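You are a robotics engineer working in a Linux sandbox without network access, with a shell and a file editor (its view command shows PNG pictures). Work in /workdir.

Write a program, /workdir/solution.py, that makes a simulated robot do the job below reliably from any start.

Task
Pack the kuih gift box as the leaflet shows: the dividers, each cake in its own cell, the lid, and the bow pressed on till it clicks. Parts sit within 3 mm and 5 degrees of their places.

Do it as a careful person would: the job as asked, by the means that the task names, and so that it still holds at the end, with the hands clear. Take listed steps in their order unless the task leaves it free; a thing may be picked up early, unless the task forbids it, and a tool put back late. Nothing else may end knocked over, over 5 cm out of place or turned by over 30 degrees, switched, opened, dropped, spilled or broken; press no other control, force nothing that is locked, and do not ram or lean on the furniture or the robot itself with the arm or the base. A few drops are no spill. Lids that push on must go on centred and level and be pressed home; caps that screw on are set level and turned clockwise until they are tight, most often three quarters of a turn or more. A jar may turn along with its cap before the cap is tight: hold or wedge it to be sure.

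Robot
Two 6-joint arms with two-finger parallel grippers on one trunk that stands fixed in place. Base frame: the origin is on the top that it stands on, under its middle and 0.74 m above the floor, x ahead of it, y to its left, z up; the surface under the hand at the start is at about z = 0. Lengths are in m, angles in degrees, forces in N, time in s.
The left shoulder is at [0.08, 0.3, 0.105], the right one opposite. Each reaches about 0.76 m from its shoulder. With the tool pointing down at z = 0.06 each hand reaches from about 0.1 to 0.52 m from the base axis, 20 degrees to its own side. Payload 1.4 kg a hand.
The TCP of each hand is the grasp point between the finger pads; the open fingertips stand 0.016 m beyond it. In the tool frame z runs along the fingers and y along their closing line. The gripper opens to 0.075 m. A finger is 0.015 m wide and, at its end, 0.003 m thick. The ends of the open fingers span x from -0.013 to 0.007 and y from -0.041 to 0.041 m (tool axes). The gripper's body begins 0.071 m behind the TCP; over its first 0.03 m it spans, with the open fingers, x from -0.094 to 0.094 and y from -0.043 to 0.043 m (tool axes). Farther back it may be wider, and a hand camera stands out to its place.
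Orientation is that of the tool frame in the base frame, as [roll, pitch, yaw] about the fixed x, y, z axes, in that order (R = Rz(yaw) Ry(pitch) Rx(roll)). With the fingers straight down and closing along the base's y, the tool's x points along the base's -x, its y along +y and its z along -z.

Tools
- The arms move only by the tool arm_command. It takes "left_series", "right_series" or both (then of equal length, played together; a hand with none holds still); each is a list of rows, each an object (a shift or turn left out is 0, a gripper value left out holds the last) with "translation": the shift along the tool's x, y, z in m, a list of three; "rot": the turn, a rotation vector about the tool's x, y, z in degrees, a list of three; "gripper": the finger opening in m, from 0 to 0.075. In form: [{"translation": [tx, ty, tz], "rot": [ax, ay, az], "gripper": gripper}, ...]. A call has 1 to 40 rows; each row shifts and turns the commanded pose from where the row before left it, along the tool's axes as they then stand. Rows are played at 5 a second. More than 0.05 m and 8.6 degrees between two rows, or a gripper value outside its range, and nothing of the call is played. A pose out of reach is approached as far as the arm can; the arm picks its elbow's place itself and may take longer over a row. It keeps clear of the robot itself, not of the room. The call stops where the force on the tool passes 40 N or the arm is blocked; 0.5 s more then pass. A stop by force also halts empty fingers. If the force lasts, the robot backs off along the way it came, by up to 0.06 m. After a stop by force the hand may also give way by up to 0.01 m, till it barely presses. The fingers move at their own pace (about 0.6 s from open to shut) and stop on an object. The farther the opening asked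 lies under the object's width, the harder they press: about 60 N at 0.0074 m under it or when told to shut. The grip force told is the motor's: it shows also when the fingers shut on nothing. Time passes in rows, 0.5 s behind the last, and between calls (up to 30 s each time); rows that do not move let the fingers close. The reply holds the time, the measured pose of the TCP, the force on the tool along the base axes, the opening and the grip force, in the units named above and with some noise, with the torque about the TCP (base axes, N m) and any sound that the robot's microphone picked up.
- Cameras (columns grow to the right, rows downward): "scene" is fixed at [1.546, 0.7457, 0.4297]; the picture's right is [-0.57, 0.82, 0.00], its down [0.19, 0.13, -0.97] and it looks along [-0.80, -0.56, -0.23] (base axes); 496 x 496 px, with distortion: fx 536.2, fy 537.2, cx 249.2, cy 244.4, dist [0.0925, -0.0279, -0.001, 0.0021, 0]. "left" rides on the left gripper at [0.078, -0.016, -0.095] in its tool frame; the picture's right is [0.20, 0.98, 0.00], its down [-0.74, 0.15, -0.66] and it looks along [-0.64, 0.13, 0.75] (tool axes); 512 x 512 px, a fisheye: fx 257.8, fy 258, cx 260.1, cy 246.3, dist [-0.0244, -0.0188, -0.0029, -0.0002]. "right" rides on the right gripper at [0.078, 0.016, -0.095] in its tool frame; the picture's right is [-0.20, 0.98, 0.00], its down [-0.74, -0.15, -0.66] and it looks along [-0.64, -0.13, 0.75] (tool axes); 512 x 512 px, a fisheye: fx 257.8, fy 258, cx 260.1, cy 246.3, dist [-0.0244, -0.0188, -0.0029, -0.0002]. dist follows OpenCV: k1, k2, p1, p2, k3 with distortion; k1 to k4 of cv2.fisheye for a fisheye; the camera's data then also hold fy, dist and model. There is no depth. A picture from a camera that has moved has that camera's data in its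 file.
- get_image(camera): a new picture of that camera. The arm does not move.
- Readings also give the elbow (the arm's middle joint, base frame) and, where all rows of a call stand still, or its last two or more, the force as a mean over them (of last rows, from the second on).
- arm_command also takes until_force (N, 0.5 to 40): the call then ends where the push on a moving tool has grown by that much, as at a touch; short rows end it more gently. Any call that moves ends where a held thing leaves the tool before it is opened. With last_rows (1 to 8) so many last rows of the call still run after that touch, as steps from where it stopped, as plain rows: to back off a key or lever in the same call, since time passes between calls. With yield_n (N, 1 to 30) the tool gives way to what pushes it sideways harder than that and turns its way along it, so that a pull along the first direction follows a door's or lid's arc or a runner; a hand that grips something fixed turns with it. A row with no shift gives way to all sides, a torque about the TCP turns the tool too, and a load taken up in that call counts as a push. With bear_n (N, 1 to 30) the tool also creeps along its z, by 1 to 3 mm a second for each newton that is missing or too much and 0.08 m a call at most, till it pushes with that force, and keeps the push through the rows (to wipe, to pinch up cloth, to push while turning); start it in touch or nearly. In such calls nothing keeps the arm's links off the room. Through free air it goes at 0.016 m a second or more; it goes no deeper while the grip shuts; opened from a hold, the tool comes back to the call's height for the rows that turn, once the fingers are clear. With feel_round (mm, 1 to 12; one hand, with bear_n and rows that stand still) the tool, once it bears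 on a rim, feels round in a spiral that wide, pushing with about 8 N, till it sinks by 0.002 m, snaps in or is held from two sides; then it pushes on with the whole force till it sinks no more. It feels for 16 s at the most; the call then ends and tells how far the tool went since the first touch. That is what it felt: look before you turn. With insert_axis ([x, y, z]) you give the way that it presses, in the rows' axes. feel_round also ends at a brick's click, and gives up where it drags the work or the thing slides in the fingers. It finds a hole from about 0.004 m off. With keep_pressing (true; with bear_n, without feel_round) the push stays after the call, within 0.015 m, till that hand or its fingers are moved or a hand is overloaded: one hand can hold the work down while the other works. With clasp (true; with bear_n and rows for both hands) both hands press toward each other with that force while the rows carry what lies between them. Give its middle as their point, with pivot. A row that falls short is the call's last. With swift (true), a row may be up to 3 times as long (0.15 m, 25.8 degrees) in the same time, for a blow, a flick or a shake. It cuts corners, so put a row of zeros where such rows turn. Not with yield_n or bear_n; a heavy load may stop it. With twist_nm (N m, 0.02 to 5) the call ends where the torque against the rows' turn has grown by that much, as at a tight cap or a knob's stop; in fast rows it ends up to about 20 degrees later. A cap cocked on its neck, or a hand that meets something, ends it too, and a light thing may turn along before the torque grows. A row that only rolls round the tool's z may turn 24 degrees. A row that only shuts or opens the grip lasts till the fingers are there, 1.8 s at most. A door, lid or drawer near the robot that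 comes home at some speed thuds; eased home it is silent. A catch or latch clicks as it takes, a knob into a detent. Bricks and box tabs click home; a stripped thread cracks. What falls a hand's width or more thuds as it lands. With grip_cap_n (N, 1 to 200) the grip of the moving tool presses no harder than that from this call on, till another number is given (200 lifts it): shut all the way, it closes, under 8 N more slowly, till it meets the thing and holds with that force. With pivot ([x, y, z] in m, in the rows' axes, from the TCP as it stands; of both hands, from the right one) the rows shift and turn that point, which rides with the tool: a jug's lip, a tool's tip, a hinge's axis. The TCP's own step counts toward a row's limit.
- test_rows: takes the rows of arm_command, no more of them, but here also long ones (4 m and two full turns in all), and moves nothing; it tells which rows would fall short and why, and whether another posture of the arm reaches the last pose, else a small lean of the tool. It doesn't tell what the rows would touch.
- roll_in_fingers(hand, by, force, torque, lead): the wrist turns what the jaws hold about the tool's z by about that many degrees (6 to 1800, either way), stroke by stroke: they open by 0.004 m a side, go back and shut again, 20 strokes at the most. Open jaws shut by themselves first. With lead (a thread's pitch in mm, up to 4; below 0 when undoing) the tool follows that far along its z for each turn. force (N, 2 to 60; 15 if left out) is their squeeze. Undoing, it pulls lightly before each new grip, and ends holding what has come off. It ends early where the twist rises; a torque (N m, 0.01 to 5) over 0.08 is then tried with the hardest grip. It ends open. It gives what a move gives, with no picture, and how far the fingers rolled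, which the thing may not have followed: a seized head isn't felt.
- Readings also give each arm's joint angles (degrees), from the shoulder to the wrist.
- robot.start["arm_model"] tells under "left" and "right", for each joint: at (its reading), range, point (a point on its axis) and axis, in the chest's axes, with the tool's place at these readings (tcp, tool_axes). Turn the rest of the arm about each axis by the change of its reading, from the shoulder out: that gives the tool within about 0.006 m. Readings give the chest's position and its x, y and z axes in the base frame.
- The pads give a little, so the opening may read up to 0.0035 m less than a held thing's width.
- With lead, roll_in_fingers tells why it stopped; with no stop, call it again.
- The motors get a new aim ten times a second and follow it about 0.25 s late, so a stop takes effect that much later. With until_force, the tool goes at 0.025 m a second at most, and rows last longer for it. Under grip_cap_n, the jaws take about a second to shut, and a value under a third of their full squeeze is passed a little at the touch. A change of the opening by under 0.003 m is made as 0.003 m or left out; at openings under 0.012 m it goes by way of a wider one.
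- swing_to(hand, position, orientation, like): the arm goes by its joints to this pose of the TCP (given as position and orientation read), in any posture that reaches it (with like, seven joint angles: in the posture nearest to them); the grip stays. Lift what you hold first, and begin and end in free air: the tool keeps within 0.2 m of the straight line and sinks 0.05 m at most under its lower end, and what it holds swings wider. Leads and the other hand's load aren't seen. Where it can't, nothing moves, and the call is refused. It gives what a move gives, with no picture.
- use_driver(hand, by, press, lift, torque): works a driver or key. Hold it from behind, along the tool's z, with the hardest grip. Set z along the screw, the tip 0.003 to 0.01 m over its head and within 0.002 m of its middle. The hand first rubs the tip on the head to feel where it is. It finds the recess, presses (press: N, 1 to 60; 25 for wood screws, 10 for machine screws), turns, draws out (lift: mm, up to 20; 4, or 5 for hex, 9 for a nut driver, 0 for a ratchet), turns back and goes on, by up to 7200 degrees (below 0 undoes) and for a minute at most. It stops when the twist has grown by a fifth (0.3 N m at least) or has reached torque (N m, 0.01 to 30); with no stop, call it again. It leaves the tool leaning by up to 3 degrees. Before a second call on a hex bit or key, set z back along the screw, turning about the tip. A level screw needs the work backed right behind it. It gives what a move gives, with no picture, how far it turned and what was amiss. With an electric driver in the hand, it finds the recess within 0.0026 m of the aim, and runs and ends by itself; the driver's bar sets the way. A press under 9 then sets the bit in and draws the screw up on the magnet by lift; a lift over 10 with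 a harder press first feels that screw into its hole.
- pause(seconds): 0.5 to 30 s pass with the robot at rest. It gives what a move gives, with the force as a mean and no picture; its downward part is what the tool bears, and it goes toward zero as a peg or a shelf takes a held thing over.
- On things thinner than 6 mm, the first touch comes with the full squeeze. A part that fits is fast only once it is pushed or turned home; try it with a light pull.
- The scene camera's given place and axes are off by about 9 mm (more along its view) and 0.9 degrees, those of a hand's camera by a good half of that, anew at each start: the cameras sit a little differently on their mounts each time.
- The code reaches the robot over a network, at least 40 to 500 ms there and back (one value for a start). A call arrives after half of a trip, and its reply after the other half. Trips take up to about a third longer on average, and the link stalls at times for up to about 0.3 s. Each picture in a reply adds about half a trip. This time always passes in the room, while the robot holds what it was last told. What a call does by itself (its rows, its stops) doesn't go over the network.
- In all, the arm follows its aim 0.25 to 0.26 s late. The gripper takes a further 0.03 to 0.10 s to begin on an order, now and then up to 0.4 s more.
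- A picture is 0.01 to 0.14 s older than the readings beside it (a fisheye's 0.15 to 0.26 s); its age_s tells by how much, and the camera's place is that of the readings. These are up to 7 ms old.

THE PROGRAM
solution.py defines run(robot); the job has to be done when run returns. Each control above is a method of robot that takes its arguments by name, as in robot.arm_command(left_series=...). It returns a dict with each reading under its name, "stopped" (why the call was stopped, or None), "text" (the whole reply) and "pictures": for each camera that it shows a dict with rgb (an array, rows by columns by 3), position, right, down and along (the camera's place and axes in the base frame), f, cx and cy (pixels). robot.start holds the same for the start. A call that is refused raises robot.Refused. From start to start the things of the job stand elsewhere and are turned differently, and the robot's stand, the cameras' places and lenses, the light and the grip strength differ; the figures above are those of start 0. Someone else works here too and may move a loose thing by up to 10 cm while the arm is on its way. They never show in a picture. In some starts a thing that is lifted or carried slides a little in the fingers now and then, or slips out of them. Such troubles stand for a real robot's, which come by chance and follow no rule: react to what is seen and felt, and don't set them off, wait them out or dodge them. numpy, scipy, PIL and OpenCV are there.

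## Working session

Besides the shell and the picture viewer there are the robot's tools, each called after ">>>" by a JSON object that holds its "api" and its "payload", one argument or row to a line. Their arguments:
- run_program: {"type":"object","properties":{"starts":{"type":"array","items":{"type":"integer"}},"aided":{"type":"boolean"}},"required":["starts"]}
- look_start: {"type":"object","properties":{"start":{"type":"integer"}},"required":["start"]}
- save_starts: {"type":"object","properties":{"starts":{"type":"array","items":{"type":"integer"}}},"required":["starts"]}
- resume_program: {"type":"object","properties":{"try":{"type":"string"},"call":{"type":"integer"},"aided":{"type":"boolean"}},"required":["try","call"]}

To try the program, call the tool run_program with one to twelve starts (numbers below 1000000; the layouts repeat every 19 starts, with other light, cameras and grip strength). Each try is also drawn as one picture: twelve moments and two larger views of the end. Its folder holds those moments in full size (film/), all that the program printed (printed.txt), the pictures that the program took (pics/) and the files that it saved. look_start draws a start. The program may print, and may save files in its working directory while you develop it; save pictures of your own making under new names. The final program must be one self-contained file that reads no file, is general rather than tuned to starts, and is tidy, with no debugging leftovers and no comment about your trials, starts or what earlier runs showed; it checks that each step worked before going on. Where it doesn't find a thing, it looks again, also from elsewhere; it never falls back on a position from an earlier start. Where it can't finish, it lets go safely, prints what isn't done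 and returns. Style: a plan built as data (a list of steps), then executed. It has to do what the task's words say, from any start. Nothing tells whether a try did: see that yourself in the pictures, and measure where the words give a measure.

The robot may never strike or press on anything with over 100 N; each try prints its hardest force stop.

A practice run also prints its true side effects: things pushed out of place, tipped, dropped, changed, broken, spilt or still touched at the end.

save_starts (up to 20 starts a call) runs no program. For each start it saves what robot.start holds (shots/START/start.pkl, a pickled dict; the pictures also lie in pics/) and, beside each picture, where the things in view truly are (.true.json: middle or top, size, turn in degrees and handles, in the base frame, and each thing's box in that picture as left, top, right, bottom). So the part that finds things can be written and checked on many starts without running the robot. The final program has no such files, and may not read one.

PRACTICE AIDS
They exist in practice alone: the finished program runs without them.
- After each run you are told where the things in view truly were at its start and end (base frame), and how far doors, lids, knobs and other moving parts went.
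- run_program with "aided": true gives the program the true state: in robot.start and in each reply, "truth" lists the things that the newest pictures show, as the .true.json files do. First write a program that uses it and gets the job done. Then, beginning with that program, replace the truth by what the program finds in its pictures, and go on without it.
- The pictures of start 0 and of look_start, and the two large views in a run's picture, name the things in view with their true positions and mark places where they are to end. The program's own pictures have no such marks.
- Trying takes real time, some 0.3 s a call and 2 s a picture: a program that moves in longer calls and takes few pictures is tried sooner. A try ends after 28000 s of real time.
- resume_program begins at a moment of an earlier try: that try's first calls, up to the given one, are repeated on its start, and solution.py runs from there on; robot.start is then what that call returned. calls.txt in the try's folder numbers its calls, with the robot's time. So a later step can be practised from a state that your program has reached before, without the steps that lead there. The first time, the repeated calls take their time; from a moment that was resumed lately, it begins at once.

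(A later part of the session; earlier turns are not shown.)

>>> {"api": "run_program", "payload": {
  "starts": [110,111,112,113,114,115],
  "aided": true
}}

```text
start 110: the program ran to its end; ended at 878 s after 560 calls; force stops 0; side effects: none; picture: runs/081_start110/film.png
truly, at the start (base frame, m): gift box middle [0.526, 0.06, 0.019], turned 4.0 degrees; yellow divider middle [0.797, 0.199, 0.017], turned 141.0 degrees; yellow divider middle [0.777, 0.174, 0.017], turned 141.0 degrees; white divider middle [0.757, 0.149, 0.017], turned 141.0 degrees; white divider middle [0.736, 0.124, 0.017], turned 141.0 degrees; yellow tapioca cake middle [0.243, 0.053, 0.018], turned 142.0 degrees; pink layer cake middle [0.334, 0.073, 0.018], turned 149.0 degrees; blue rice cake middle [0.187, 0.089, 0.018], turned 145.0 degrees; green rice cake middle [0.298, 0.017, 0.018], turned 152.0 degrees; red bean cake middle [0.223, 0.144, 0.017], turned 148.0 degrees; green rice cake middle [0.263, -0.038, 0.018], turned 144.0 degrees; blue rice cake middle [0.152, 0.033, 0.018], turned 151.0 degrees; pink layer cake middle [0.278, 0.109, 0.018], turned 147.0 degrees; yellow tapioca cake middle [0.207, -0.003, 0.018], turned 143.0 degrees; clear lid middle [0.73, -0.203, 0.016], turned -21.0 degrees; ribbon bow middle [0.398, -0.215, 0.018], turned -54.0 degrees
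truly, at the end (base frame, m): gift box middle [0.482, -0.022, 0.019], turned -21.0 degrees; yellow divider middle [0.51, -0.034, 0.017], turned 69.0 degrees; yellow divider middle [0.453, -0.012, 0.017], turned 69.0 degrees; white divider middle [0.471, -0.051, 0.017], turned 159.0 degrees; white divider middle [0.493, 0.006, 0.017], turned 159.0 degrees; yellow tapioca cake middle [0.447, 0.058, 0.02], turned 159.0 degrees; pink layer cake middle [0.538, -0.045, 0.02], turned 69.0 degrees; blue rice cake middle [0.562, 0.012, 0.02], turned 159.0 degrees; green rice cake middle [0.503, 0.035, 0.02], turned 159.0 degrees; red bean cake middle [0.483, -0.022, 0.019], turned 98.0 degrees; green rice cake middle [0.46, -0.08, 0.02], turned 159.0 degrees; blue rice cake middle [0.402, -0.057, 0.02], turned -111.0 degrees; pink layer cake middle [0.425, 0.0, 0.02], turned 159.0 degrees; yellow tapioca cake middle [0.517, -0.101, 0.02], turned 69.0 degrees; clear lid middle [0.483, -0.021, 0.042], turned -21.0 degrees; ribbon bow middle [0.483, -0.021, 0.061], turned -27.0 degrees
Setback: the yellow divider is caught on its way down
Setback: the green cake does not sit right
Setback: the green cake does not sit right
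Setback: the arm was stopped on its way
ALL DONE
SCORE 15 parts, worst bc 1.6 mm, yd 0 deg | 1.2 1.1 0.5 0.5 1.2 0.2 1.5 0.1 1.6 1.2 0.9 1.1 1.0 1.4 1.4
real 925s cpu 127s looks 156 calls 559

start 111: the program ran to its end; ended at 775 s after 484 calls; force stops 0; side effects: none; picture: runs/081_start111/film.png
truly, at the start (base frame, m): gift box middle [0.477, -0.059, 0.019], turned -121.0 degrees; yellow divider middle [0.169, -0.052, 0.017], turned -41.0 degrees; yellow divider middle [0.19, -0.028, 0.017], turned -41.0 degrees; white divider middle [0.211, -0.004, 0.017], turned -41.0 degrees; white divider middle [0.232, 0.02, 0.017], turned -41.0 degrees; yellow tapioca cake middle [0.541, -0.412, 0.018], turned -32.0 degrees; pink layer cake middle [0.452, -0.44, 0.018], turned -25.0 degrees; blue rice cake middle [0.599, -0.443, 0.018], turned -29.0 degrees; green rice cake middle [0.482, -0.382, 0.018], turned -22.0 degrees; red bean cake middle [0.569, -0.501, 0.017], turned -26.0 degrees; green rice cake middle [0.512, -0.323, 0.018], turned -30.0 degrees; blue rice cake middle [0.63, -0.384, 0.018], turned -23.0 degrees; pink layer cake middle [0.51, -0.471, 0.018], turned -27.0 degrees; yellow tapioca cake middle [0.571, -0.354, 0.018], turned -31.0 degrees; clear lid middle [0.326, 0.158, 0.016], turned 117.0 degrees; ribbon bow middle [0.328, -0.223, 0.018], turned -134.0 degrees
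truly, at the end (base frame, m): gift box middle [0.478, -0.059, 0.019], turned -120.0 degrees; yellow divider middle [0.463, -0.085, 0.017], turned 150.0 degrees; yellow divider middle [0.494, -0.032, 0.017], turned 150.0 degrees; white divider middle [0.452, -0.043, 0.017], turned -120.0 degrees; white divider middle [0.505, -0.074, 0.017], turned -121.0 degrees; yellow tapioca cake middle [0.394, -0.08, 0.02], turned 60.0 degrees; pink layer cake middle [0.447, -0.112, 0.02], turned 60.0 degrees; blue rice cake middle [0.5, -0.141, 0.02], turned 60.0 degrees; green rice cake middle [0.425, -0.028, 0.02], turned -30.0 degrees; red bean cake middle [0.479, -0.058, 0.019], turned 46.0 degrees; green rice cake middle [0.529, -0.089, 0.02], turned -30.0 degrees; blue rice cake middle [0.455, 0.026, 0.02], turned 60.0 degrees; pink layer cake middle [0.509, -0.005, 0.02], turned 60.0 degrees; yellow tapioca cake middle [0.562, -0.037, 0.02], turned 60.0 degrees; clear lid middle [0.479, -0.058, 0.042], turned 60.0 degrees; ribbon bow middle [0.479, -0.058, 0.061], turned -128.0 degrees
RESURVEY [np.float64(0.79), np.float64(0.84)] [-3.3  0.  -1. ] [ 1.6  0.7 -1.7]
Setback: the yellow cake does not sit right
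ALL DONE
SCORE 15 parts, worst gc 1.9 mm, wd 1 deg | 0.5 1.0 0.9 0.6 1.5 0.7 0.5 1.3 1.4 1.8 0.5 1.9 1.4 1.4 1.4
real 796s cpu 102s looks 148 calls 483

start 112: the program ran to its end; ended at 982 s after 498 calls; force stops 0; side effects: none; picture: runs/081_start112/film.png
truly, at the start (base frame, m): gift box middle [0.481, 0.041, 0.019], turned 111.0 degrees; yellow divider middle [0.76, 0.198, 0.017], turned 151.0 degrees; yellow divider middle [0.744, 0.17, 0.017], turned 151.0 degrees; white divider middle [0.729, 0.142, 0.017], turned 151.0 degrees; white divider middle [0.713, 0.114, 0.017], turned 151.0 degrees; yellow tapioca cake middle [0.222, -0.092, 0.018], turned 173.0 degrees; pink layer cake middle [0.29, -0.028, 0.018], turned -180.0 degrees; blue rice cake middle [0.156, -0.09, 0.018], turned 176.0 degrees; green rice cake middle [0.288, -0.094, 0.018], turned -177.0 degrees; red bean cake middle [0.158, -0.024, 0.017], turned 179.0 degrees; green rice cake middle [0.286, -0.16, 0.018], turned 175.0 degrees; blue rice cake middle [0.154, -0.156, 0.018], turned -178.0 degrees; pink layer cake middle [0.224, -0.026, 0.018], turned 178.0 degrees; yellow tapioca cake middle [0.22, -0.158, 0.018], turned 174.0 degrees; clear lid middle [0.768, -0.083, 0.016], turned 175.0 degrees; ribbon bow middle [0.423, -0.171, 0.018], turned -74.0 degrees
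truly, at the end (base frame, m): gift box middle [0.483, 0.04, 0.019], turned 112.0 degrees; yellow divider middle [0.455, 0.029, 0.017], turned 112.0 degrees; yellow divider middle [0.511, 0.051, 0.017], turned 112.0 degrees; white divider middle [0.495, 0.012, 0.017], turned -158.0 degrees; white divider middle [0.472, 0.068, 0.017], turned -158.0 degrees; yellow tapioca cake middle [0.402, 0.075, 0.02], turned -158.0 degrees; pink layer cake middle [0.54, 0.063, 0.02], turned -68.0 degrees; blue rice cake middle [0.448, -0.04, 0.02], turned 112.0 degrees; green rice cake middle [0.46, 0.098, 0.02], turned -158.0 degrees; red bean cake middle [0.482, 0.041, 0.019], turned -133.0 degrees; green rice cake middle [0.504, -0.016, 0.02], turned -158.0 degrees; blue rice cake middle [0.516, 0.12, 0.02], turned -69.0 degrees; pink layer cake middle [0.426, 0.018, 0.02], turned 112.0 degrees; yellow tapioca cake middle [0.22, -0.158, 0.018], turned 175.0 degrees; clear lid middle [0.657, -0.148, 0.016], turned 171.0 degrees; ribbon bow middle [0.423, -0.171, 0.018], turned -74.0 degrees
Setback: the green cake does not sit right
Setback: the green cake does not sit right
Setback: the green cake does not sit right
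Setback: the green cake does not sit right
Setback: the green cake does not sit right
Setback: the box is not where it was
Setback: there is no way to take the yellow cake to its place
Setback: there is no way to take the yellow cake to its place
Setback: there is no way to take the yellow cake to its place
Setback: there is no way to take the yellow cake to its place
Setback: there is no way to take the yellow cake to its place
Setback: there is no way to take the yellow cake to its place
GAVE UP too many setbacks
SCORE 15 parts, worst yc 295.6 mm, cl 31 deg | 0.5 0.5 0.6 0.5 2.0 295.6 0.5 1.0 1.4 0.9 1.4 1.9 1.4 257.5 223.5
real 1040s cpu 184s looks 147 calls 497

start 113: the program ran to its end; ended at 670 s after 400 calls; force stops 0; side effects: none; picture: runs/081_start113/film.png
truly, at the start (base frame, m): gift box middle [0.323, 0.225, 0.019], turned -36.0 degrees; yellow divider middle [0.49, 0.395, 0.017], turned -148.0 degrees; yellow divider middle [0.507, 0.367, 0.017], turned -148.0 degrees; white divider middle [0.524, 0.34, 0.017], turned -148.0 degrees; white divider middle [0.54, 0.313, 0.017], turned -148.0 degrees; yellow tapioca cake middle [0.247, -0.076, 0.018], turned -136.0 degrees; pink layer cake middle [0.241, 0.017, 0.018], turned -129.0 degrees; blue rice cake middle [0.204, -0.126, 0.018], turned -133.0 degrees; green rice cake middle [0.291, -0.026, 0.018], turned -126.0 degrees; red bean cake middle [0.154, -0.082, 0.017], turned -130.0 degrees; green rice cake middle [0.341, -0.07, 0.018], turned -134.0 degrees; blue rice cake middle [0.254, -0.169, 0.018], turned -127.0 degrees; pink layer cake middle [0.198, -0.033, 0.018], turned -131.0 degrees; yellow tapioca cake middle [0.297, -0.12, 0.018], turned -135.0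 degrees; clear lid middle [0.745, 0.211, 0.016], turned 37.0 degrees; ribbon bow middle [0.447, 0.097, 0.018], turned -18.0 degrees
truly, at the end (base frame, m): gift box middle [0.324, 0.225, 0.019], turned -36.0 degrees; yellow divider middle [0.349, 0.207, 0.017], turned -126.0 degrees; yellow divider middle [0.3, 0.243, 0.017], turned -126.0 degrees; white divider middle [0.307, 0.201, 0.017], turned 144.0 degrees; white divider middle [0.342, 0.25, 0.017], turned 144.0 degrees; yellow tapioca cake middle [0.337, 0.141, 0.02], turned -126.0 degrees; pink layer cake middle [0.373, 0.19, 0.02], turned -126.0 degrees; blue rice cake middle [0.409, 0.238, 0.02], turned -36.0 degrees; green rice cake middle [0.287, 0.176, 0.02], turned -36.0 degrees; red bean cake middle [0.324, 0.226, 0.019], turned -3.0 degrees; green rice cake middle [0.361, 0.275, 0.02], turned -36.0 degrees; blue rice cake middle [0.239, 0.212, 0.02], turned -36.0 degrees; pink layer cake middle [0.275, 0.261, 0.02], turned -36.0 degrees; yellow tapioca cake middle [0.31, 0.31, 0.02], turned -126.0 degrees; clear lid middle [0.326, 0.226, 0.042], turned 54.0 degrees; ribbon bow middle [0.326, 0.226, 0.061], turned -8.0 degrees
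ALL DONE
SCORE 15 parts, worst cl 2.2 mm, yd 0 deg | 0.3 0.7 1.1 0.3 1.3 0.5 0.9 0.4 0.5 0.5 1.2 1.3 1.0 2.2 2.2
real 682s cpu 78s looks 117 calls 399

start 114: the program ran to its end; ended at 901 s after 504 calls; force stops 0; side effects: none; picture: runs/081_start114/film.png
truly, at the start (base frame, m): gift box middle [0.498, -0.01, 0.019], turned 57.0 degrees; yellow divider middle [0.761, 0.117, 0.017], turned 171.0 degrees; yellow divider middle [0.756, 0.085, 0.017], turned 171.0 degrees; white divider middle [0.751, 0.054, 0.017], turned 171.0 degrees; white divider middle [0.747, 0.022, 0.017], turned 171.0 degrees; yellow tapioca cake middle [0.202, 0.043, 0.018], turned 179.0 degrees; pink layer cake middle [0.263, 0.113, 0.018], turned -174.0 degrees; blue rice cake middle [0.136, 0.038, 0.018], turned -178.0 degrees; green rice cake middle [0.268, 0.048, 0.018], turned -171.0 degrees; red bean cake middle [0.131, 0.104, 0.017], turned -175.0 degrees; green rice cake middle [0.272, -0.018, 0.018], turned -179.0 degrees; blue rice cake middle [0.141, -0.028, 0.018], turned -172.0 degrees; pink layer cake middle [0.197, 0.109, 0.018], turned -176.0 degrees; yellow tapioca cake middle [0.207, -0.023, 0.018], turned -180.0 degrees; clear lid middle [0.78, -0.131, 0.016], turned -177.0 degrees; ribbon bow middle [0.137, -0.168, 0.018], turned -165.0 degrees
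truly, at the end (base frame, m): gift box middle [0.434, -0.033, 0.019], turned 87.0 degrees; yellow divider middle [0.404, -0.031, 0.017], turned 87.0 degrees; yellow divider middle [0.464, -0.035, 0.017], turned 87.0 degrees; white divider middle [0.433, -0.064, 0.017], turned 177.0 degrees; white divider middle [0.436, -0.003, 0.017], turned 177.0 degrees; yellow tapioca cake middle [0.377, 0.03, 0.02], turned 177.0 degrees; pink layer cake middle [0.372, -0.029, 0.02], turned 87.0 degrees; blue rice cake middle [0.369, -0.091, 0.02], turned -3.0 degrees; green rice cake middle [0.437, 0.027, 0.02], turned 177.0 degrees; red bean cake middle [0.434, -0.033, 0.019], turned 112.0 degrees; green rice cake middle [0.43, -0.095, 0.02], turned 177.0 degrees; blue rice cake middle [0.498, 0.024, 0.02], turned -3.0 degrees; pink layer cake middle [0.496, -0.037, 0.02], turned 87.0 degrees; yellow tapioca cake middle [0.491, -0.098, 0.02], turned 87.0 degrees; clear lid middle [0.435, -0.032, 0.042], turned 177.0 degrees; ribbon bow middle [0.435, -0.032, 0.061], turned -145.0 degrees
Setback: the red cake is not where it was
Setback: the red cake does not sit right
ALL DONE
SCORE 15 parts, worst cl 1.4 mm, wd 1 deg | 0.6 0.6 0.8 0.6 1.3 1.1 1.4 1.4 0.9 0.7 0.9 1.4 0.0 1.4 1.4
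real 876s cpu 101s looks 139 calls 503

start 115: the program ran to its end; ended at 693 s after 379 calls; force stops 0; side effects: none; picture: runs/081_start115/film.png
truly, at the start (base frame, m): gift box middle [0.291, 0.213, 0.019], turned -133.0 degrees; yellow divider middle [0.416, 0.408, 0.017], turned -132.0 degrees; yellow divider middle [0.44, 0.386, 0.017], turned -132.0 degrees; white divider middle [0.464, 0.365, 0.017], turned -132.0 degrees; white divider middle [0.488, 0.344, 0.017], turned -132.0 degrees; yellow tapioca cake middle [0.199, -0.057, 0.018], turned -138.0 degrees; pink layer cake middle [0.196, 0.036, 0.018], turned -131.0 degrees; blue rice cake middle [0.154, -0.105, 0.018], turned -135.0 degrees; green rice cake middle [0.244, -0.009, 0.018], turned -128.0 degrees; red bean cake middle [0.106, -0.06, 0.017], turned -132.0 degrees; green rice cake middle [0.292, -0.054, 0.018], turned -136.0 degrees; blue rice cake middle [0.201, -0.15, 0.018], turned -129.0 degrees; pink layer cake middle [0.151, -0.012, 0.018], turned -133.0 degrees; yellow tapioca cake middle [0.247, -0.102, 0.018], turned -137.0 degrees; clear lid middle [0.626, 0.262, 0.016], turned -121.0 degrees; ribbon bow middle [0.404, 0.067, 0.018], turned -86.0 degrees
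truly, at the end (base frame, m): gift box middle [0.292, 0.213, 0.019], turned -133.0 degrees; yellow divider middle [0.314, 0.193, 0.017], turned -133.0 degrees; yellow divider middle [0.269, 0.234, 0.017], turned -133.0 degrees; white divider middle [0.271, 0.191, 0.017], turned 137.0 degrees; white divider middle [0.312, 0.236, 0.017], turned 138.0 degrees; yellow tapioca cake middle [0.296, 0.127, 0.02], turned -132.0 degrees; pink layer cake middle [0.336, 0.172, 0.02], turned -132.0 degrees; blue rice cake middle [0.378, 0.217, 0.02], turned -43.0 degrees; green rice cake middle [0.251, 0.168, 0.02], turned -43.0 degrees; red bean cake middle [0.292, 0.216, 0.019], turned -104.0 degrees; green rice cake middle [0.332, 0.258, 0.02], turned -42.0 degrees; blue rice cake middle [0.207, 0.21, 0.02], turned 48.0 degrees; pink layer cake middle [0.247, 0.254, 0.02], turned -42.0 degrees; yellow tapioca cake middle [0.287, 0.3, 0.02], turned -132.0 degrees; clear lid middle [0.293, 0.213, 0.042], turned -133.0 degrees; ribbon bow middle [0.293, 0.213, 0.061], turned -74.0 degrees
ALL DONE
SCORE 15 parts, worst rc 3.0 mm, wd 1 deg | 0.9 0.7 0.4 1.1 1.0 2.1 0.9 0.7 1.0 1.2 0.7 1.6 3.0 1.0 1.0
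real 697s cpu 75s looks 114 calls 378
```

```bash
cd /workdir/dev; grep "^SITS\|^SETB\|^CK\|^WAY\|^STAND" ../runs/081_start112/log.txt | sed -n '/CK 14/,$p' | sed 's/  */ /g; s/\[ /[/g' | uniq -c | cut -c5-120 | head -60; grep "SITS red" ../runs/081_start11[45]/log.txt;  grep "SITS green" ../runs/081_start110/log.txt
```

```text
  1 CK 14 252
  1 WAY green cake left 1.2 tilt 20 at [-0. -3.9 21.5]
  1 SITS green cake True [1.3 -0.1 0.1] 0.1 0.1
  1 CK 15 271
  1 WAY green cake left 1.8 tilt 35 at [-0. -5.1 21.5]
  1 SITS green cake False [8.5 -1.3 -0.2] 0.1 -1.4
  1 SETBACK the green cake does not sit right
  1 SITS green cake False [8.5 -1.3 -0.2] 0.1 -1.5
  1 WAY green cake left 3.1 tilt 35 at [-0. -5.1 21.5]
  1 SITS green cake False [3.3 -0. -0. ] 0.1 0.2
  1 SETBACK the green cake does not sit right
  1 SITS green cake False [3.4 -0.1 -0. ] 0.1 0.2
  1 WAY green cake left 2.4 tilt 35 at [-0. -5.1 21.5]
  1 SITS green cake False [2.4 0.4 0.1] 0.1 0.1
  1 SETBACK the green cake does not sit right
  1 SITS green cake False [2.5 0.4 0.1] 0.1 0.1
  1 WAY green cake left 2.5 tilt 35 at [-0. -5.1 21.5]
  1 SITS green cake False [2.6 0.4 -0.1] 0.1 0.3
  1 SETBACK the green cake does not sit right
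  1 SITS green cake False [2.6 0.4 -0.1] 0.1 0.3
  1 WAY green cake left 2.5 tilt 35 at [-0. -5.1 21.5]
  1 SITS green cake False [2.4 1.9 -0. ] 0.1 0.0
  1 SETBACK the green cake does not sit right
  1 SITS green cake False [2.5 1.9 -0. ] 0.1 -0.0
  1 WAY green cake left 3.3 tilt 35 at [-0. -5.1 21.5]
  1 SITS green cake True [0.7 0.9 -0. ] 0.1 0.1
  1 CK 16 426
  1 WAY blue cake left 3.4 tilt 35 at [5.1 -0. 21.5]
  1 SITS blue cake True [1.3 0.5 0.2] 0.1 -0.2
  1 CK 17 449
  1 WAY pink cake left 1.9 tilt 35 at [-0. -5.1 21.5]
  1 SITS pink cake True [-0.2 -1. 0.1] 0.1 0.2
  1 CK 18 468
  1 WAY yellow cake right 3.1 tilt 35 at [0. 5.1 21.5]
  1 SETBACK the box is not where it was
  1 WAY yellow cake None
  1 STAND 3 None 12s
  1 WAY yellow cake None
  1 SETBACK there is no way to take the yellow cake to its place
  1 WAY yellow cake None
  1 STAND 3 None 14s
  1 WAY yellow cake None
  1 SETBACK there is no way to take the yellow cake to its place
  1 WAY yellow cake None
  1 STAND 3 None 14s
  1 WAY yellow cake None
  1 SETBACK there is no way to take the yellow cake to its place
  1 WAY yellow cake None
  1 STAND 3 None 14s
  1 WAY yellow cake None
  1 SETBACK there is no way to take the yellow cake to its place
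  1 WAY yellow cake None
  1 STAND 3 None 14s
  1 WAY yellow cake None
  1 SETBACK there is no way to take the yellow cake to its place
  1 WAY yellow cake None
  1 STAND 3 None 14s
  1 WAY yellow cake None
  1 SETBACK there is no way to take the yellow cake to its place
  1 SETBACK too many setbacks
../runs/081_start114/log.txt:SITS red cake False [-3.7  5.1 -0.2] 0.1 -30.7
../runs/081_start114/log.txt:SITS red cake False [-3.7  5.1 -0.2] 0.1 -30.8
../runs/081_start114/log.txt:SITS red cake True [-0.6 -0.6 -0.1] 0.1 15.1
../runs/081_start114/log.txt:SITS red cake True [-0.6 -0.2 -0.2] 0.1 15.2
../runs/081_start115/log.txt:SITS red cake True [-1.5 -0.9 -0.1] 0.0 -14.8
../runs/081_start115/log.txt:SITS red cake True [-1.3 -1.3 -0.2] 0.0 -14.6
SITS green cake True [-0.1 -0.   0.1] 0.1 0.2
SITS green cake False [ 3.  -0.8  0. ] 0.0 0.4
SITS green cake False [ 3.  -0.8  0. ] 0.0 0.4
SITS green cake False [ 2.6 -2.1  0. ] 0.0 0.2
SITS green cake False [ 2.6 -2.   0. ] 0.0 0.3
SITS green cake True [ 0.  -0.5  0.1] 0.0 0.3
SITS green cake True [0.5 0.4 0.2] 0.1 -0.2
SITS green cake True [-0.1 -0.5  0.2] 0.0 0.3
```

```bash
cd /workdir/dev; W=170 ./lg.sh 081_start112 "CK 18" 30; W=150 ./lg.sh 081_start112 "CK 15" 26; sed -n '141,260p' src/i_ways.py
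```

```text
CK 18 468
STEP put in the yellow cake of picture 6
WAY yellow cake right 3.1 tilt 35 at [0. 5.1 21.5]
 469 t840 l 20 p [195.5 437.9 333. ] F [1.8 -1.6 1.8] w39.6 g0.1 
 470 t844 r 12 p [190.9 -154.9 78.6] F [1.8 0. 1.4] w50.6 g0.2 
look 139 right yc:99,99/220/3226/104 
 472 t847 r 6 p [205. -156.7 40.3] F [-0.7 0.9 0.5] w50.6 g0.1 
look 140 right yc:94,97/264/4617/104 
 474 t849 r 4 p [206.6 -157.7 25.5] F [-1.1 1.4 1. ] w50.6 g0.2 
 475 t851 r 2 p [206.2 -158.1 24. ] F [-0.7 -0.5 0.1] w39.6 g0.1 
 476 t853 r 5 p [205.9 -157.8 24. ] F [-0.2 -0.1 -0.1] w29.7 g1.4 
 477 t856 r 8 p [206.2 -158.7 73.7] F [0.2 0.4 -1.8] w29.7 g1.3 
look 141 right yc:97,100/136/3473/104 inhand [6.9 -0. 19. -107.2 -107.2 33.9]
 479 t862 r 21 p [546.3 3. 76.4] F [-2.5 -1.3 -0.2] w29.7 g1.5 
look 142 right yc:100,100/134/3467/104 box:44,68/685/10228/113 MISSED rack,lid,wd,yd,wd,pc,bc inhand [6.9 -0.1 19. -107.2 -107.2 33.9]
SETBACK the box is not where it was
 481 t866 r 4 p [545.3 1.9 73.9] F [4.5 3.1 1.9] w29.7 g1.3 
WAY yellow cake None
STAND 3 None 12s
WAY yellow cake None
SETBACK there is no way to take the yellow cake to its place
 482 t880 r 4 p [546.1 1.9 70.2] F [1.3 1.1 0.2] w29.7 g1.6 
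 483 t886 r 28 p [244.9 -332.4 331.3] F [0.6 1.8 1.7] w29.7 g1.1 
look 143 right yc:94,95/138/3466/103 MISSED rack,wd,yd,wd,pc,bc inhand [6.9 -0.1 19. -107.2 -107.2 33.9]
WAY yellow cake None
STAND 3 None 14s
WAY yellow cake None
SETBACK there is no way to take the yellow cake to its place
 485 t903 r 4 p [244.8 -333.1 330.7] F [0.8 0.7 0.6] w29.7 g1.3 
look 144 right yc:95,100/138/3459/103 MISSED rack,wd,yd,wd,pc,bc inhand [6.9 -0.1 19. -107.2 -107.1 33.9]
WAY yellow cake None
CK 15 271
STEP put in the green cake of picture 5
WAY green cake left 1.8 tilt 35 at [-0. -5.1 21.5]
 272 t508 l 12 p [280.7 -138. 75.7] F [2.6 -2.7 1. ] w50.2 g0.0 
look 81 left gc:88,92/224/3267/116 
 274 t511 l 7 p [278.3 -152.8 40.9] F [0.9 0.5 1.2] w50.2 g0.2 
look 82 left gc:72,91/336/4602/116 
 276 t514 l 4 p [278.8 -155. 26.4] F [0.5 -0.6 1.7] w50.2 g0.0 
 277 t515 l 3 p [278.4 -154.3 22.9] F [1.3 -1.7 -0.3] w50.2 g0.0 
 278 t517 l 3 p [278.1 -154. 23.5] F [0.8 -0.3 -1.6] w50.2 g0.0 
 279 t518 l 2 p [277.7 -154.4 24.7] F [1.4 -1.4 -0.7] w39.2 g0.0 
 280 t520 l 5 p [277.3 -154. 26.6] F [0.8 -1.2 0. ] w29.5 g1.5 
 281 t523 l 8 p [276.6 -152.6 74.8] F [0.1 0. -1.5] w29.5 g2.2 
look 83 left gc:90,83/198/2976/127 inhand [5.5 0.4 34.9 99.8 -100. -42.9]
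 283 t525 l 4 p [275.7 -140. 110.8] F [-1.4 0.8 -2.7] w29.5 g2.1 
 284 t529 l 15 p [487.9 3.7 79.9] F [0.6 -0.9 0.2] w29.5 g1.8 
look 84 left gc:87,83/192/2918/126 box:86,97/920/15120/139 inhand [5.2 0.4 35.3 99.9 -100. -42.9]
 286 t531 l 1 p [488.3 4.5 75. ] F [0.5 -0.7 3. ] w29.5 g1.4 
look 85 left gc:87,83/194/2911/127 box:85,95/965/16560/137 inhand [5. 0.5 35.5 99.9 -100.1 -42.8]
 288 t535 l 7 p [489.9 3.4 40.6] F [0.4 -0.5 1.8] w29.5 g2.3 
 289 t536 l 3 p [490. 2.7 38.4] F [0.7 -0.1 1.2] w29.5 g2.0 
 290 t538 l 3 p [490. 2.8 38.5] F [4.1 -1.3 2. ] w29.5 g2.4 
 291 t539 l 3 p [490.1 2.9 38.1] F [4.3 -1.7 2.8] w29.5 g1.9 
 292 t541 l 3 p [489.8 2.6 38.2] F [1.6 -0.7 1.4] w29.5 g2.2 
 293 t542 l 3 p [490.1 2.8 38.1] F [3. -1.4 2.5] w29.5 g2.5 
 294 t544 l 2 p [490.4 3. 38.1] F [2.2 -0.5 2.2] w40.5 g0.0 
 295 t546 l 9 p [488.6 4.5 83.6] F [1. -0.8 -1. ] w40.5 g0.1 

    def sweep(self):
        """Balls that fill the room that it takes."""
        hand = self.arm.balls(self.arm.joints_for(np.r_[self.poses, raised(self.poses, *PICK_LIFTS[-1])]), self.opening)
        return np.concatenate([*hand, *carry(self.path, self.thing.bulk.balls)])


class Planner(Mover):
    """Weighs the grips by reach and by room."""

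    def __init__(self, robot):
        super().__init__(robot)
        self.packed, self.clicked, self.setbacks = {}, False, 0

    def gape(self, thing):
        """How far the fingers open to take a thing; in a cell there is less room."""
        hold = HOLDS[thing.kind]
        in_box = thing.family == 'cake' and self.level(thing.kind, thing.pose) == FLOOR
        return hold.width + (RUN_UP if in_box else hold.spare)

    def efforts(self, arm, poses, lifts, opening=None, but=()):
        """The cost of having the tool at each pose and above it; room counts if an opening is given."""
        q = arm.joints_for(np.array([raised(poses, *lift) for lift in lifts]))
        cost = arm.strain(q).max(0)
        able = np.isfinite(cost)
        if opening is not None and able.any():
            room = self.room(arm, q[:, able], opening, but, alone=True).min(0)
            cost[able] += np.where(room > MM, 3 * MM / np.maximum(room, MM), np.inf)
        return cost

    def grasps(self, thing):
        """The tool's possible poses in a thing's axes, by turn and variant; a held thing has but one variant."""
        hold = HOLDS[thing.kind]
        return hold.turns @ inv(thing.local) if self.holder(thing) else hold.grasps

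    def picks(self, arm, thing, but=()):
        hold = HOLDS[thing.kind]
        if self.holder(thing):
            return np.where((np.arange(len(hold.turns))[:, None] == 0) & (arm.held is thing), 0, np.inf)
        under = [self.rack] * ('divider' in thing.kind) + [self.tray] * ('cake' in thing.kind)
        poses = thing.pose @ hold.grasps
        return hold.costs + self.efforts(arm, poses, PICK_LIFTS, self.gape(thing), (thing, *under, *but))

    def puts(self, arm, part, boxes, but=None):
        places = boxes @ raised(part.place, .008 * ('divider' in part.kind))
        poses = places[..., None, None, :, :] @ self.grasps(self.spares(part)[0])
        return self.efforts(arm, poses, PUT_LIFTS, but and HOLDS[part.kind].width + 5 * MM, but)

    def spares(self, part):
        """The things that may serve as a part: the one that was taken for it, or else those not yet packed."""
        if part in self.packed:
            return [self.packed[part]]
        return [thing for thing in self.found(*self.packed.values()) if thing.kind == part.kind]

    def way(self, part, things=None):
        """The best way to put a part in with the box where it stands, or None."""
        best, grasps = None, self.grasps(self.spares(part)[0])
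        for arm, thing in itertools.product(self.arms, things or self.spares(part)):
            picks = self.picks(arm, thing)
            if np.isfinite(picks).any():
                puts = self.puts(arm, part, self.box.pose, (thing,))
                costs = picks.min(0) + puts.min(0) + .3 * norm(arm.pose[:3, 3] - thing.pose[:3, 3])
                k = (costs + self.dice.random(len(costs)) * max(self.setbacks - 1, 0)).argmin()
                if costs[k] < (best.cost if best else np.inf):
                    grasp = grasps[picks[:, k].argmin(), k]
                    best = Way(costs[k], arm, thing, grasp, part.place @ grasps[puts[:, k].argmin(), k] @ inv(grasp))
        return best

    def drag(self, thing, path, *but):
        """The best haul that leads a thing along a path in a grip, or None; things in but are no obstacle."""
        grasps, gape, choices = HOLDS[thing.kind].grasps.reshape(-1, 4, 4), self.gape(thing), []
        for arm in (arm for arm in self.arms if arm.held is None):
            cost = self.picks(arm, thing, but).ravel() + arm.strain(arm.joints_for(path[:, None] @ grasps)).max(0)
            choices += [(cost[k], arm, path @ grasps[k]) for k in np.argsort(cost)[:8] if np.isfinite(cost[k])]
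        for _, arm, poses in sorted(choices, key=lambda choice: choice[0]):
            q = arm.joints_for(np.r_[poses, [raised(poses[-1], *PICK_LIFTS[-1])]])
            riding = thing, thing.parent, *self.contents(thing, thing.parent or thing)
            room = self.room(arm, q, gape, (*riding, *but), alone=True)
            if np.isfinite(arm.strain(q)).all() and room.min() > (6 * MM if thing is self.box else MM):
                return Haul(arm, thing, gape, path, poses, {thing: path[-1]})

    def beyond(self, points, reach):
        """How far past a reach each point lies from the arm that is nearer to it."""
        return np.maximum(np.min([norm((points - arm.chain.base)[..., :2]) for arm in self.arms], 0) - reach, 0)

    def too_far(self, dividers):
        """How much nearer a divider at each pose has to come for an easy grip; told by where the wrist would be."""
        return self.beyond(apply(dividers, [(-.205, 0, 0), (.205, 0, 0)]), .472).min(-1)

    def swing(self, but):
        """The rack's pose that has its dividers best in reach; it stays so near its place that it may be left there."""
        rack, plan = self.rack, self.floor_plan(self.rack, *but)
        aside, turn = np.array(brick(np.linspace(-.03, .03, 7), np.linspace(-22, 22, 9) * DEG, [0])).T[:2]
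        poses = np.r_[[rack.pose], (rack.pose if rack.home is None else rack.home) @ flat(0, aside, turn)]
        worst = self.too_far(poses[:, None] @ np.array([divider.local for divider in self.contents(rack)])).max(-1)
        fuss = np.array([apart(rack.pose, pose) @ [.1, .02] for pose in poses]) + .01 * (np.arange(len(poses)) > 0)
        rooms = footing(plan, rack, poses)
        costs = np.maximum(worst - DRAW + .015, 0) + fuss
        return poses[np.where(rooms >= min(rooms[0], 4 * MM), costs, np.inf).argmin()]

    def drawn_out(self, divider, rack):
        """Where a divider is best drawn to along its slot, with the rack at this pose."""
        start = rack @ divider.local
        lack = self.too_far(start)
        ends = start @ shift(np.array([-1, 1]) * min(lack + .01, DRAW) - divider.local[0, 3])
        end = ends[self.too_far(ends).argmin()]
        return start if lack < .02 or self.too_far(end) > lack - .012 else end

    def tugs(self, *but):
        """The hauls that bring far dividers within reach along their slots; the first also swings the rack."""
        rack, hauls, after, marks = self.rack, [], {}, np.linspace(0, 1, 6)
        goal = self.swing(but) if self.contents(rack) else None
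        for divider in sorted(self.contents(rack), key=lambda divider: self.too_far(divider.pose)):
            with supposing(after):
                end = self.drawn_out(divider, goal)
                swung = between(rack.pose, goal, marks) @ divider.local
                path = np.r_[swung, between(swung[-1], end, marks[1:])]
                haul = apart(divider.pose, end) @ [1, .1] > .01 and self.drag(divider, path, *but)
            if haul:
                haul.after = {rack: goal, divider: inv(goal) @ end}
```

```bash
cd /workdir/dev; ls; wc -l src/*.py
```

```text
__pycache__
acc.py
ag.py
all.txt
arm0.py
arm1.py
arm2.py
b.sh
ba.py
base.py
bench.py
bf.py
bg.py
box1.pkl
box1.py
box2.pkl
box2.py
build.py
bv.py
bx.py
col1.py
dall.sh
data.py
dbg.py
det1.py
dry.py
eb.py
eb2.py
ed.py
el.py
er.py
ev1.py
f.sh
final_073.py
fing1.py
fing2.py
fing3.py
fing4.py
fp.py
fr1.py
fr2.py
geo.py
geo2.py
grips.py
harness.py
hdbg.py
jl.py
jl2.py
k2.py
kin.py
lay.png
lay3.py
lay4.py
layouts.py
layouts2.py
lb.py
leaf1.py
lg.sh
lo.py
lp.py
lp.sh
m0.png
m12.png
m18.png
m6.png
models.py
mont.py
o21.pkl
o26.pkl
off.py
plot.py
pr.py
pr2.py
pr3.py
px.pkl
rec.py
rect.py
res.sh
rk.py
rk2.py
rk3.py
rl.py
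rows.py
rp.py
score.py
sdbg.py
sim.py
snap.py
sol.py
sol_071.py
src
src_072
src_073
src_081
st.py
st2.py
stiff.py
sur1.py
sv.py
svb.py
svb.sh
svx.py
t.py
tint1.py
top.py
tr.py
v.png
v1.png
vis.py
why.py
world.pkl
x1.py
x2.py
x3.py
x4.py
xf.py
xg.py
xg_cake.py
xh.py
xh2.py
xp.py
xr.py
xs.py
z.png
   209 src/a_geometry.py
   189 src/b_things.py
   303 src/c_seeing.py
   171 src/d_belief.py
   100 src/e_eye.py
   141 src/f_arm.py
   236 src/g_world.py
   163 src/h_moves.py
   365 src/i_ways.py
   367 src/j_work.py
    68 src/k_plan.py
  2312 total
```

```bash
cd /workdir/dev; cat src/g_world.py
```

```text
# ---------------------------------------------------------------- the table

STOCK = ['box', 'tray', 'rack', 'leaflet', 'lid', 'bow', 'red cake'] + 2 * [
    'yellow divider', 'white divider', 'pink cake', 'yellow cake', 'blue cake', 'green cake']
CELL = 6 * MM
GRID = np.stack(np.meshgrid(np.arange(-.05, 1.05, CELL), np.arange(-.75, .75, CELL), indexing='ij'), -1)
ROUGH = spread(15, 15, .5, .1, .1, 12)          # how well a thing's pose is known when it is first spotted
ASKEW = spread(3, 3, 3, 3, 3, 3)
IN_SLOTS = spread(.4, 1.5, 3, 1, 2, 1)
IN_RACK = spread(2, .5, .3, .5, .1, .3)
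SNUG = spread(.3, .3, .3, .1, .1, .3)
# A fit can slip by the width of the lid's gilt stripe, so it is tried from each of these offsets as well.
STRIPE_STARTS = [spread(x, y, 0, 0, 0, 0) for x in (0, -3.5, 3.5) for y in (0, -3.5, 3.5)]
TILTS = np.repeat([0, 1], 3)


class World:
    """Both arms, and everything on the table as far as it is known."""

    def __init__(self, robot):
        self.robot, self.belief = robot, Belief()
        self.arms = [Arm(robot, self.belief, side) for side in ('left', 'right')]
        self.things = [Thing(self.belief, kind) for kind in STOCK]
        self.box, self.tray, self.rack, self.leaflet, self.lid, self.bow = self.things[:6]
        self.probe = Node(self.belief, None, np.eye(4), ROUGH)
        self.bare = np.zeros(GRID.shape[:2], bool)
        self.looks = 0

    def forget(self):
        self.belief.forget()
        self.bare[:] = False
        for arm in self.arms:
            arm.merits.clear()

    def found(self, *but):
        return [thing for thing in self.things if thing.found and thing not in but]

    def contents(self, *holders):
        return [thing for thing in self.found() if thing.parent in holders]

    def other(self, arm):
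        return self.arms[arm is self.arms[0]]

    def look(self, arm, *wanted):
        """Takes a picture with this hand, follows the things that are known and seeks those that are not.

        Tells whether the wanted things were all seen in it.
        """
        arm.take(self.robot.get_image(camera=arm.side)['pictures'][arm.side], arm.held is None)
        self.looks += 1
        self.mask_robot(arm)
        if arm.held:
            arm.held.squeeze(arm.opening)
        eye = arm.camera.pose[:3, 3]
        things = [thing for thing in self.things if not self.covered(thing)]
        for thing in sorted(things, key=lambda t: (t is not self.box, -t.shape.radius / norm(t.pose[:3, 3] - eye))):
            if thing.found:
                self.track(arm, thing, thing in wanted)
        for holder in (self.box, self.rack):
            if sum(part.seen == self.looks for part in self.contents(holder)) > 2:
                holder.missed, holder.seen, holder.merit = False, self.looks, 1.
        for thing in things:
            if not thing.found:
                self.seek(arm, thing, .64)
            elif (thing.missed or thing in wanted and thing.merit < .8) and thing.parent is None:
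                self.seek(arm, thing, max(.8 if thing.seen == self.looks else .72, thing.merit + .06))
        self.chart(arm)
        return all(thing.seen == self.looks for thing in wanted)

    def mask_robot(self, arm):
        view, seen_from, other = arm.view, inv(arm.camera.pose), self.other(arm)
        view.cover(TRUNK, seen_from)
        for *centre, radius in carry(seen_from, other.balls(other.q)):
            size = np.arcsin(min((radius + .012) / norm(centre), 1)) * view.focus[0] * 1.15
            cv2.circle(view.clear, view.project(np.array(centre)).round().astype(int).tolist(), int(size), 0, -1)

    def judge(self, arm, node, shape, others, slack, start=None):
        """Matches a shape near a node's pose, and rates the match by its edges and its tints."""
        match = arm.match(node, shape, others, slack, start)
        pose = inv(arm.camera.pose) @ node.pose @ twist(match.offset)
        match.area, match.agrees = arm.view.agreement(shape, pose, arm.scene(others))
        edges = max(match.share, match.crisp - .1)
        match.fit = match.share + match.crisp + match.agrees
        match.merit = min((edges + min(match.agrees, .9)) / 2, edges + .17) * (match.length > 60)
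        return match

    def blur(self, thing):
        return BLUR * dict(tray=8, leaflet=8, rack=4).get(thing.kind, 1)

    def covered(self, thing):
        return self.lid.parent is self.box and self.box in (thing, thing.parent) and thing not in (self.lid, self.bow)

    def holder(self, thing):
        return next((arm for arm in self.arms if arm.held is thing), None)

    def slack(self, thing):
        """How far a thing may have moved unnoticed, by where it is."""
        if self.holder(thing):
            return thing.play()
        return dict(divider=IN_SLOTS, bow=ASKEW).get(thing.family, NUDGE) if thing.parent is self.box else NUDGE

    def track(self, arm, thing, wanted):
        """Refines a thing's pose if the picture shows it, and marks it as missed if it should but does not."""
        slack = self.slack(thing)
        match = self.judge(arm, thing, thing.shape, self.found(thing), slack / 3)
        for start in STRIPE_STARTS if wanted and thing is self.lid else ():
            rival = self.judge(arm, thing, thing.shape, self.found(thing), slack / 3, start + match.offset * TILTS)
            if rival.fit > match.fit + .05 and rival.length > .8 * match.length:
                match = rival
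        believed = best = thing.local
        for sunk in (0, .009, .018) if self.holder(thing) else (0,):
            if wanted and (not sunk or match.merit < .65):
                thing.local = believed @ shift(z=-sunk)
                wide = self.judge(arm, thing, thing.shape, self.found(thing), 2.5 * slack)
                better = wide.merit > match.merit + .1 or wide.fit > match.fit + .2
                if better and wide.merit > .72 and wide.length > .6 * match.length:
                    match, best = wide, thing.local
                    self.belief.loosen(thing, 2.5 * slack)
        thing.local = best
        thing.merit = match.merit
        if match.length > 90:
            arm.merits.append(match.merit)
        if match.merit > .62 or match.share > .45 + 30 / (match.length + 1):
            arm.accept(thing, match, self.blur(thing), slack)
            thing.missed, thing.seen = False, self.looks
        elif match.area > 400 and match.length > 90 and match.merit < .45 or match.area > 150 and match.agrees < .25:
            thing.missed = thing is not self.leaflet and (wanted or arm.held is not self.lid)

    def unexplained(self, arm, thing, others):
        """The pixels that show neither the robot nor a known thing that could be taken for this one."""
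        view, clear = arm.view, arm.view.clear
        view.clear = clear.copy()
        holders = [self.box, self.lid] + [self.tray] * (thing.family == 'cake')
        for known in others:
            if not known.missed and known not in holders:
                view.cover(known.shape, inv(arm.camera.pose) @ known.pose, 2)
        free, view.clear = view.clear, clear
        return free

    def places(self, step):
        places = GRID[::step, ::step].reshape(-1, 2)
        if self.leaflet.found:
            places = places[(places - self.leaflet.pose[:2, 3]) @ self.leaflet.pose[:2, 0] > -.25]
        return places

    def appearance(self, thing):
        """The shape and the look by which a thing is sought, with all that it holds."""
        load = [(part.kind, part.local) for part in self.contents(thing) if part not in (self.lid, self.bow)]
        look = LOOKS[thing.kind]
        if thing is self.rack:
            load = load if thing.found else SLOTS
            look = LOOKS['full rack'] if len(load) > 2 else look
        elif load:
            look = laden_box_look(load)
        return SHAPES[thing.kind].laden([(TOPS.get(kind, SHAPES[kind]), pose) for kind, pose in load]), look

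    def seek(self, arm, thing, least):
        """Looks for a thing anywhere in the picture, and takes the best match with more than the least merit."""
        kind = thing.kind
        if 'divider' in kind and not self.rack.found or 'cake' in kind and not self.tray.found:
            return
        others = [other for other in self.found(thing) if other.parent is not thing]
        (shape, look), best = self.appearance(thing), None
        places = self.places(3 if thing is self.leaflet else 2 if thing in (self.box, self.tray) else 1)
        for pose, score in arm.view.spot(look, arm.camera.pose, self.unexplained(arm, thing, others), places, 4):
            if norm(pose[:3, 3] - arm.camera.pose[:3, 3]) > .8 or thing is self.leaflet and score < .68:
                continue
            for turn in [0] if look[0] or kind in ('bow', 'red cake') else [0, 30, 60]:
                guess = pose @ flat(0, 0, turn * DEG, self.level(kind, pose))
                self.probe.put(None, guess, ROUGH)
                match = self.judge(arm, self.probe, shape, others, SNUG)
                fit = guess @ twist(match.offset)
                if match.merit > least and not self.crowded(thing, fit, others):
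                    least, best = match.merit, (guess, match)
            if least > .88:
                break
        if best:
            known, yaw = thing.found, yaw_of(thing.pose)
            thing.put(None, best[0], ROUGH)
            arm.accept(thing, best[1], self.blur(thing))
            if known:
                thing.relabel(np.round((yaw - yaw_of(thing.pose)) / thing.period) * thing.period)
            thing.found, thing.missed, thing.seen, thing.merit = True, False, self.looks, least
            if thing is self.rack and not known:
                self.fill_rack()

    def crowded(self, thing, pose, others):
        """Whether a thing could not stand at a pose, for its twin is there or the tray's rim."""
        if thing.family == 'cake' and 90 * MM < abs((inv(self.tray.pose) @ pose)[:2, 3]).max() < 124 * MM:
            return True
        return any(twin.kind == thing.kind and norm((twin.pose - pose)[:3, 3]) < .015 for twin in others)

    def fill_rack(self):
        for kind, slot in SLOTS:
            divider = next(thing for thing in self.things if thing.kind == kind and not thing.found)
            divider.put(self.rack, self.rack.pose @ slot, IN_RACK)
            divider.found = True

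    def level(self, kind, pose):
        """The height of what a thing of this kind stands on at this place."""
        levels = [(self.lid, LID_SEAT + LID_TOP)] * (kind == 'bow' and self.covered(self.box))
        for holder, height in levels + [(self.tray, 4 * MM), (self.box, LID_SEAT if kind == 'lid' else FLOOR)]:
            over = (abs((inv(holder.pose) @ pose)[:2, 3]) < holder.shape.high[0]).all()
            if over and holder.found and holder.kind != kind:
                return height
        return 0.

    def chart(self, arm):
        """Notes the spots of the table that this picture shows to be bare."""
        if any(thing.seen == self.looks for thing in self.things):
            points = apply(inv(arm.camera.pose), np.insert(GRID, 2, 0, -1))
            bare = cv2.erode(arm.view.tints['table'] * arm.view.clear, np.ones((5, 5)))
            self.bare |= (arm.view.sample(bare, arm.view.project(points)) > .8) & (norm(points) < .7)

    @staticmethod
    def cells(points):
        """Where points lie on the grid, as pixels."""
        return ((points[..., :2] - GRID[0, 0]) / CELL)[..., ::-1]

    def floor_plan(self, *but, balls=()):
        """For each spot of the grid, how far it is from the table's edge, the things on it and these balls."""
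        def fill(image, points):
            return cv2.fillConvexPoly(image, cv2.convexHull(self.cells(points).round().astype(np.int32)), 1)

        standing = [apply(thing.pose, thing.bulk.corners[0]) for thing in self.found() if thing.parent is None]
        spanned, taken = np.zeros((2, *self.bare.shape), np.uint8)
        self.bare |= cv2.dilate(fill(spanned, np.concatenate(standing)), np.ones((9, 9))) > 0
        for thing in self.found(*but):
            for corners in thing.bulk.corners * (thing.parent not in but):
                fill(taken, apply(thing.pose, corners))
        for ball in balls:
            if ball[2] - ball[3] < RIM + 8 * MM:
                cv2.circle(taken, self.cells(ball).round().astype(int).tolist(), round(ball[3] / CELL), 1, -1)
        table = cv2.morphologyEx(self.bare.astype(np.uint8), cv2.MORPH_CLOSE, np.ones((15, 15)))
        taken[TRUNK.gap(np.eye(4), np.insert(GRID, [2, 2], .02, -1)[..., None, :]) < 0] = 1
        return cv2.distanceTransform(table * (1 - taken), cv2.DIST_L2, 5) * CELL
```

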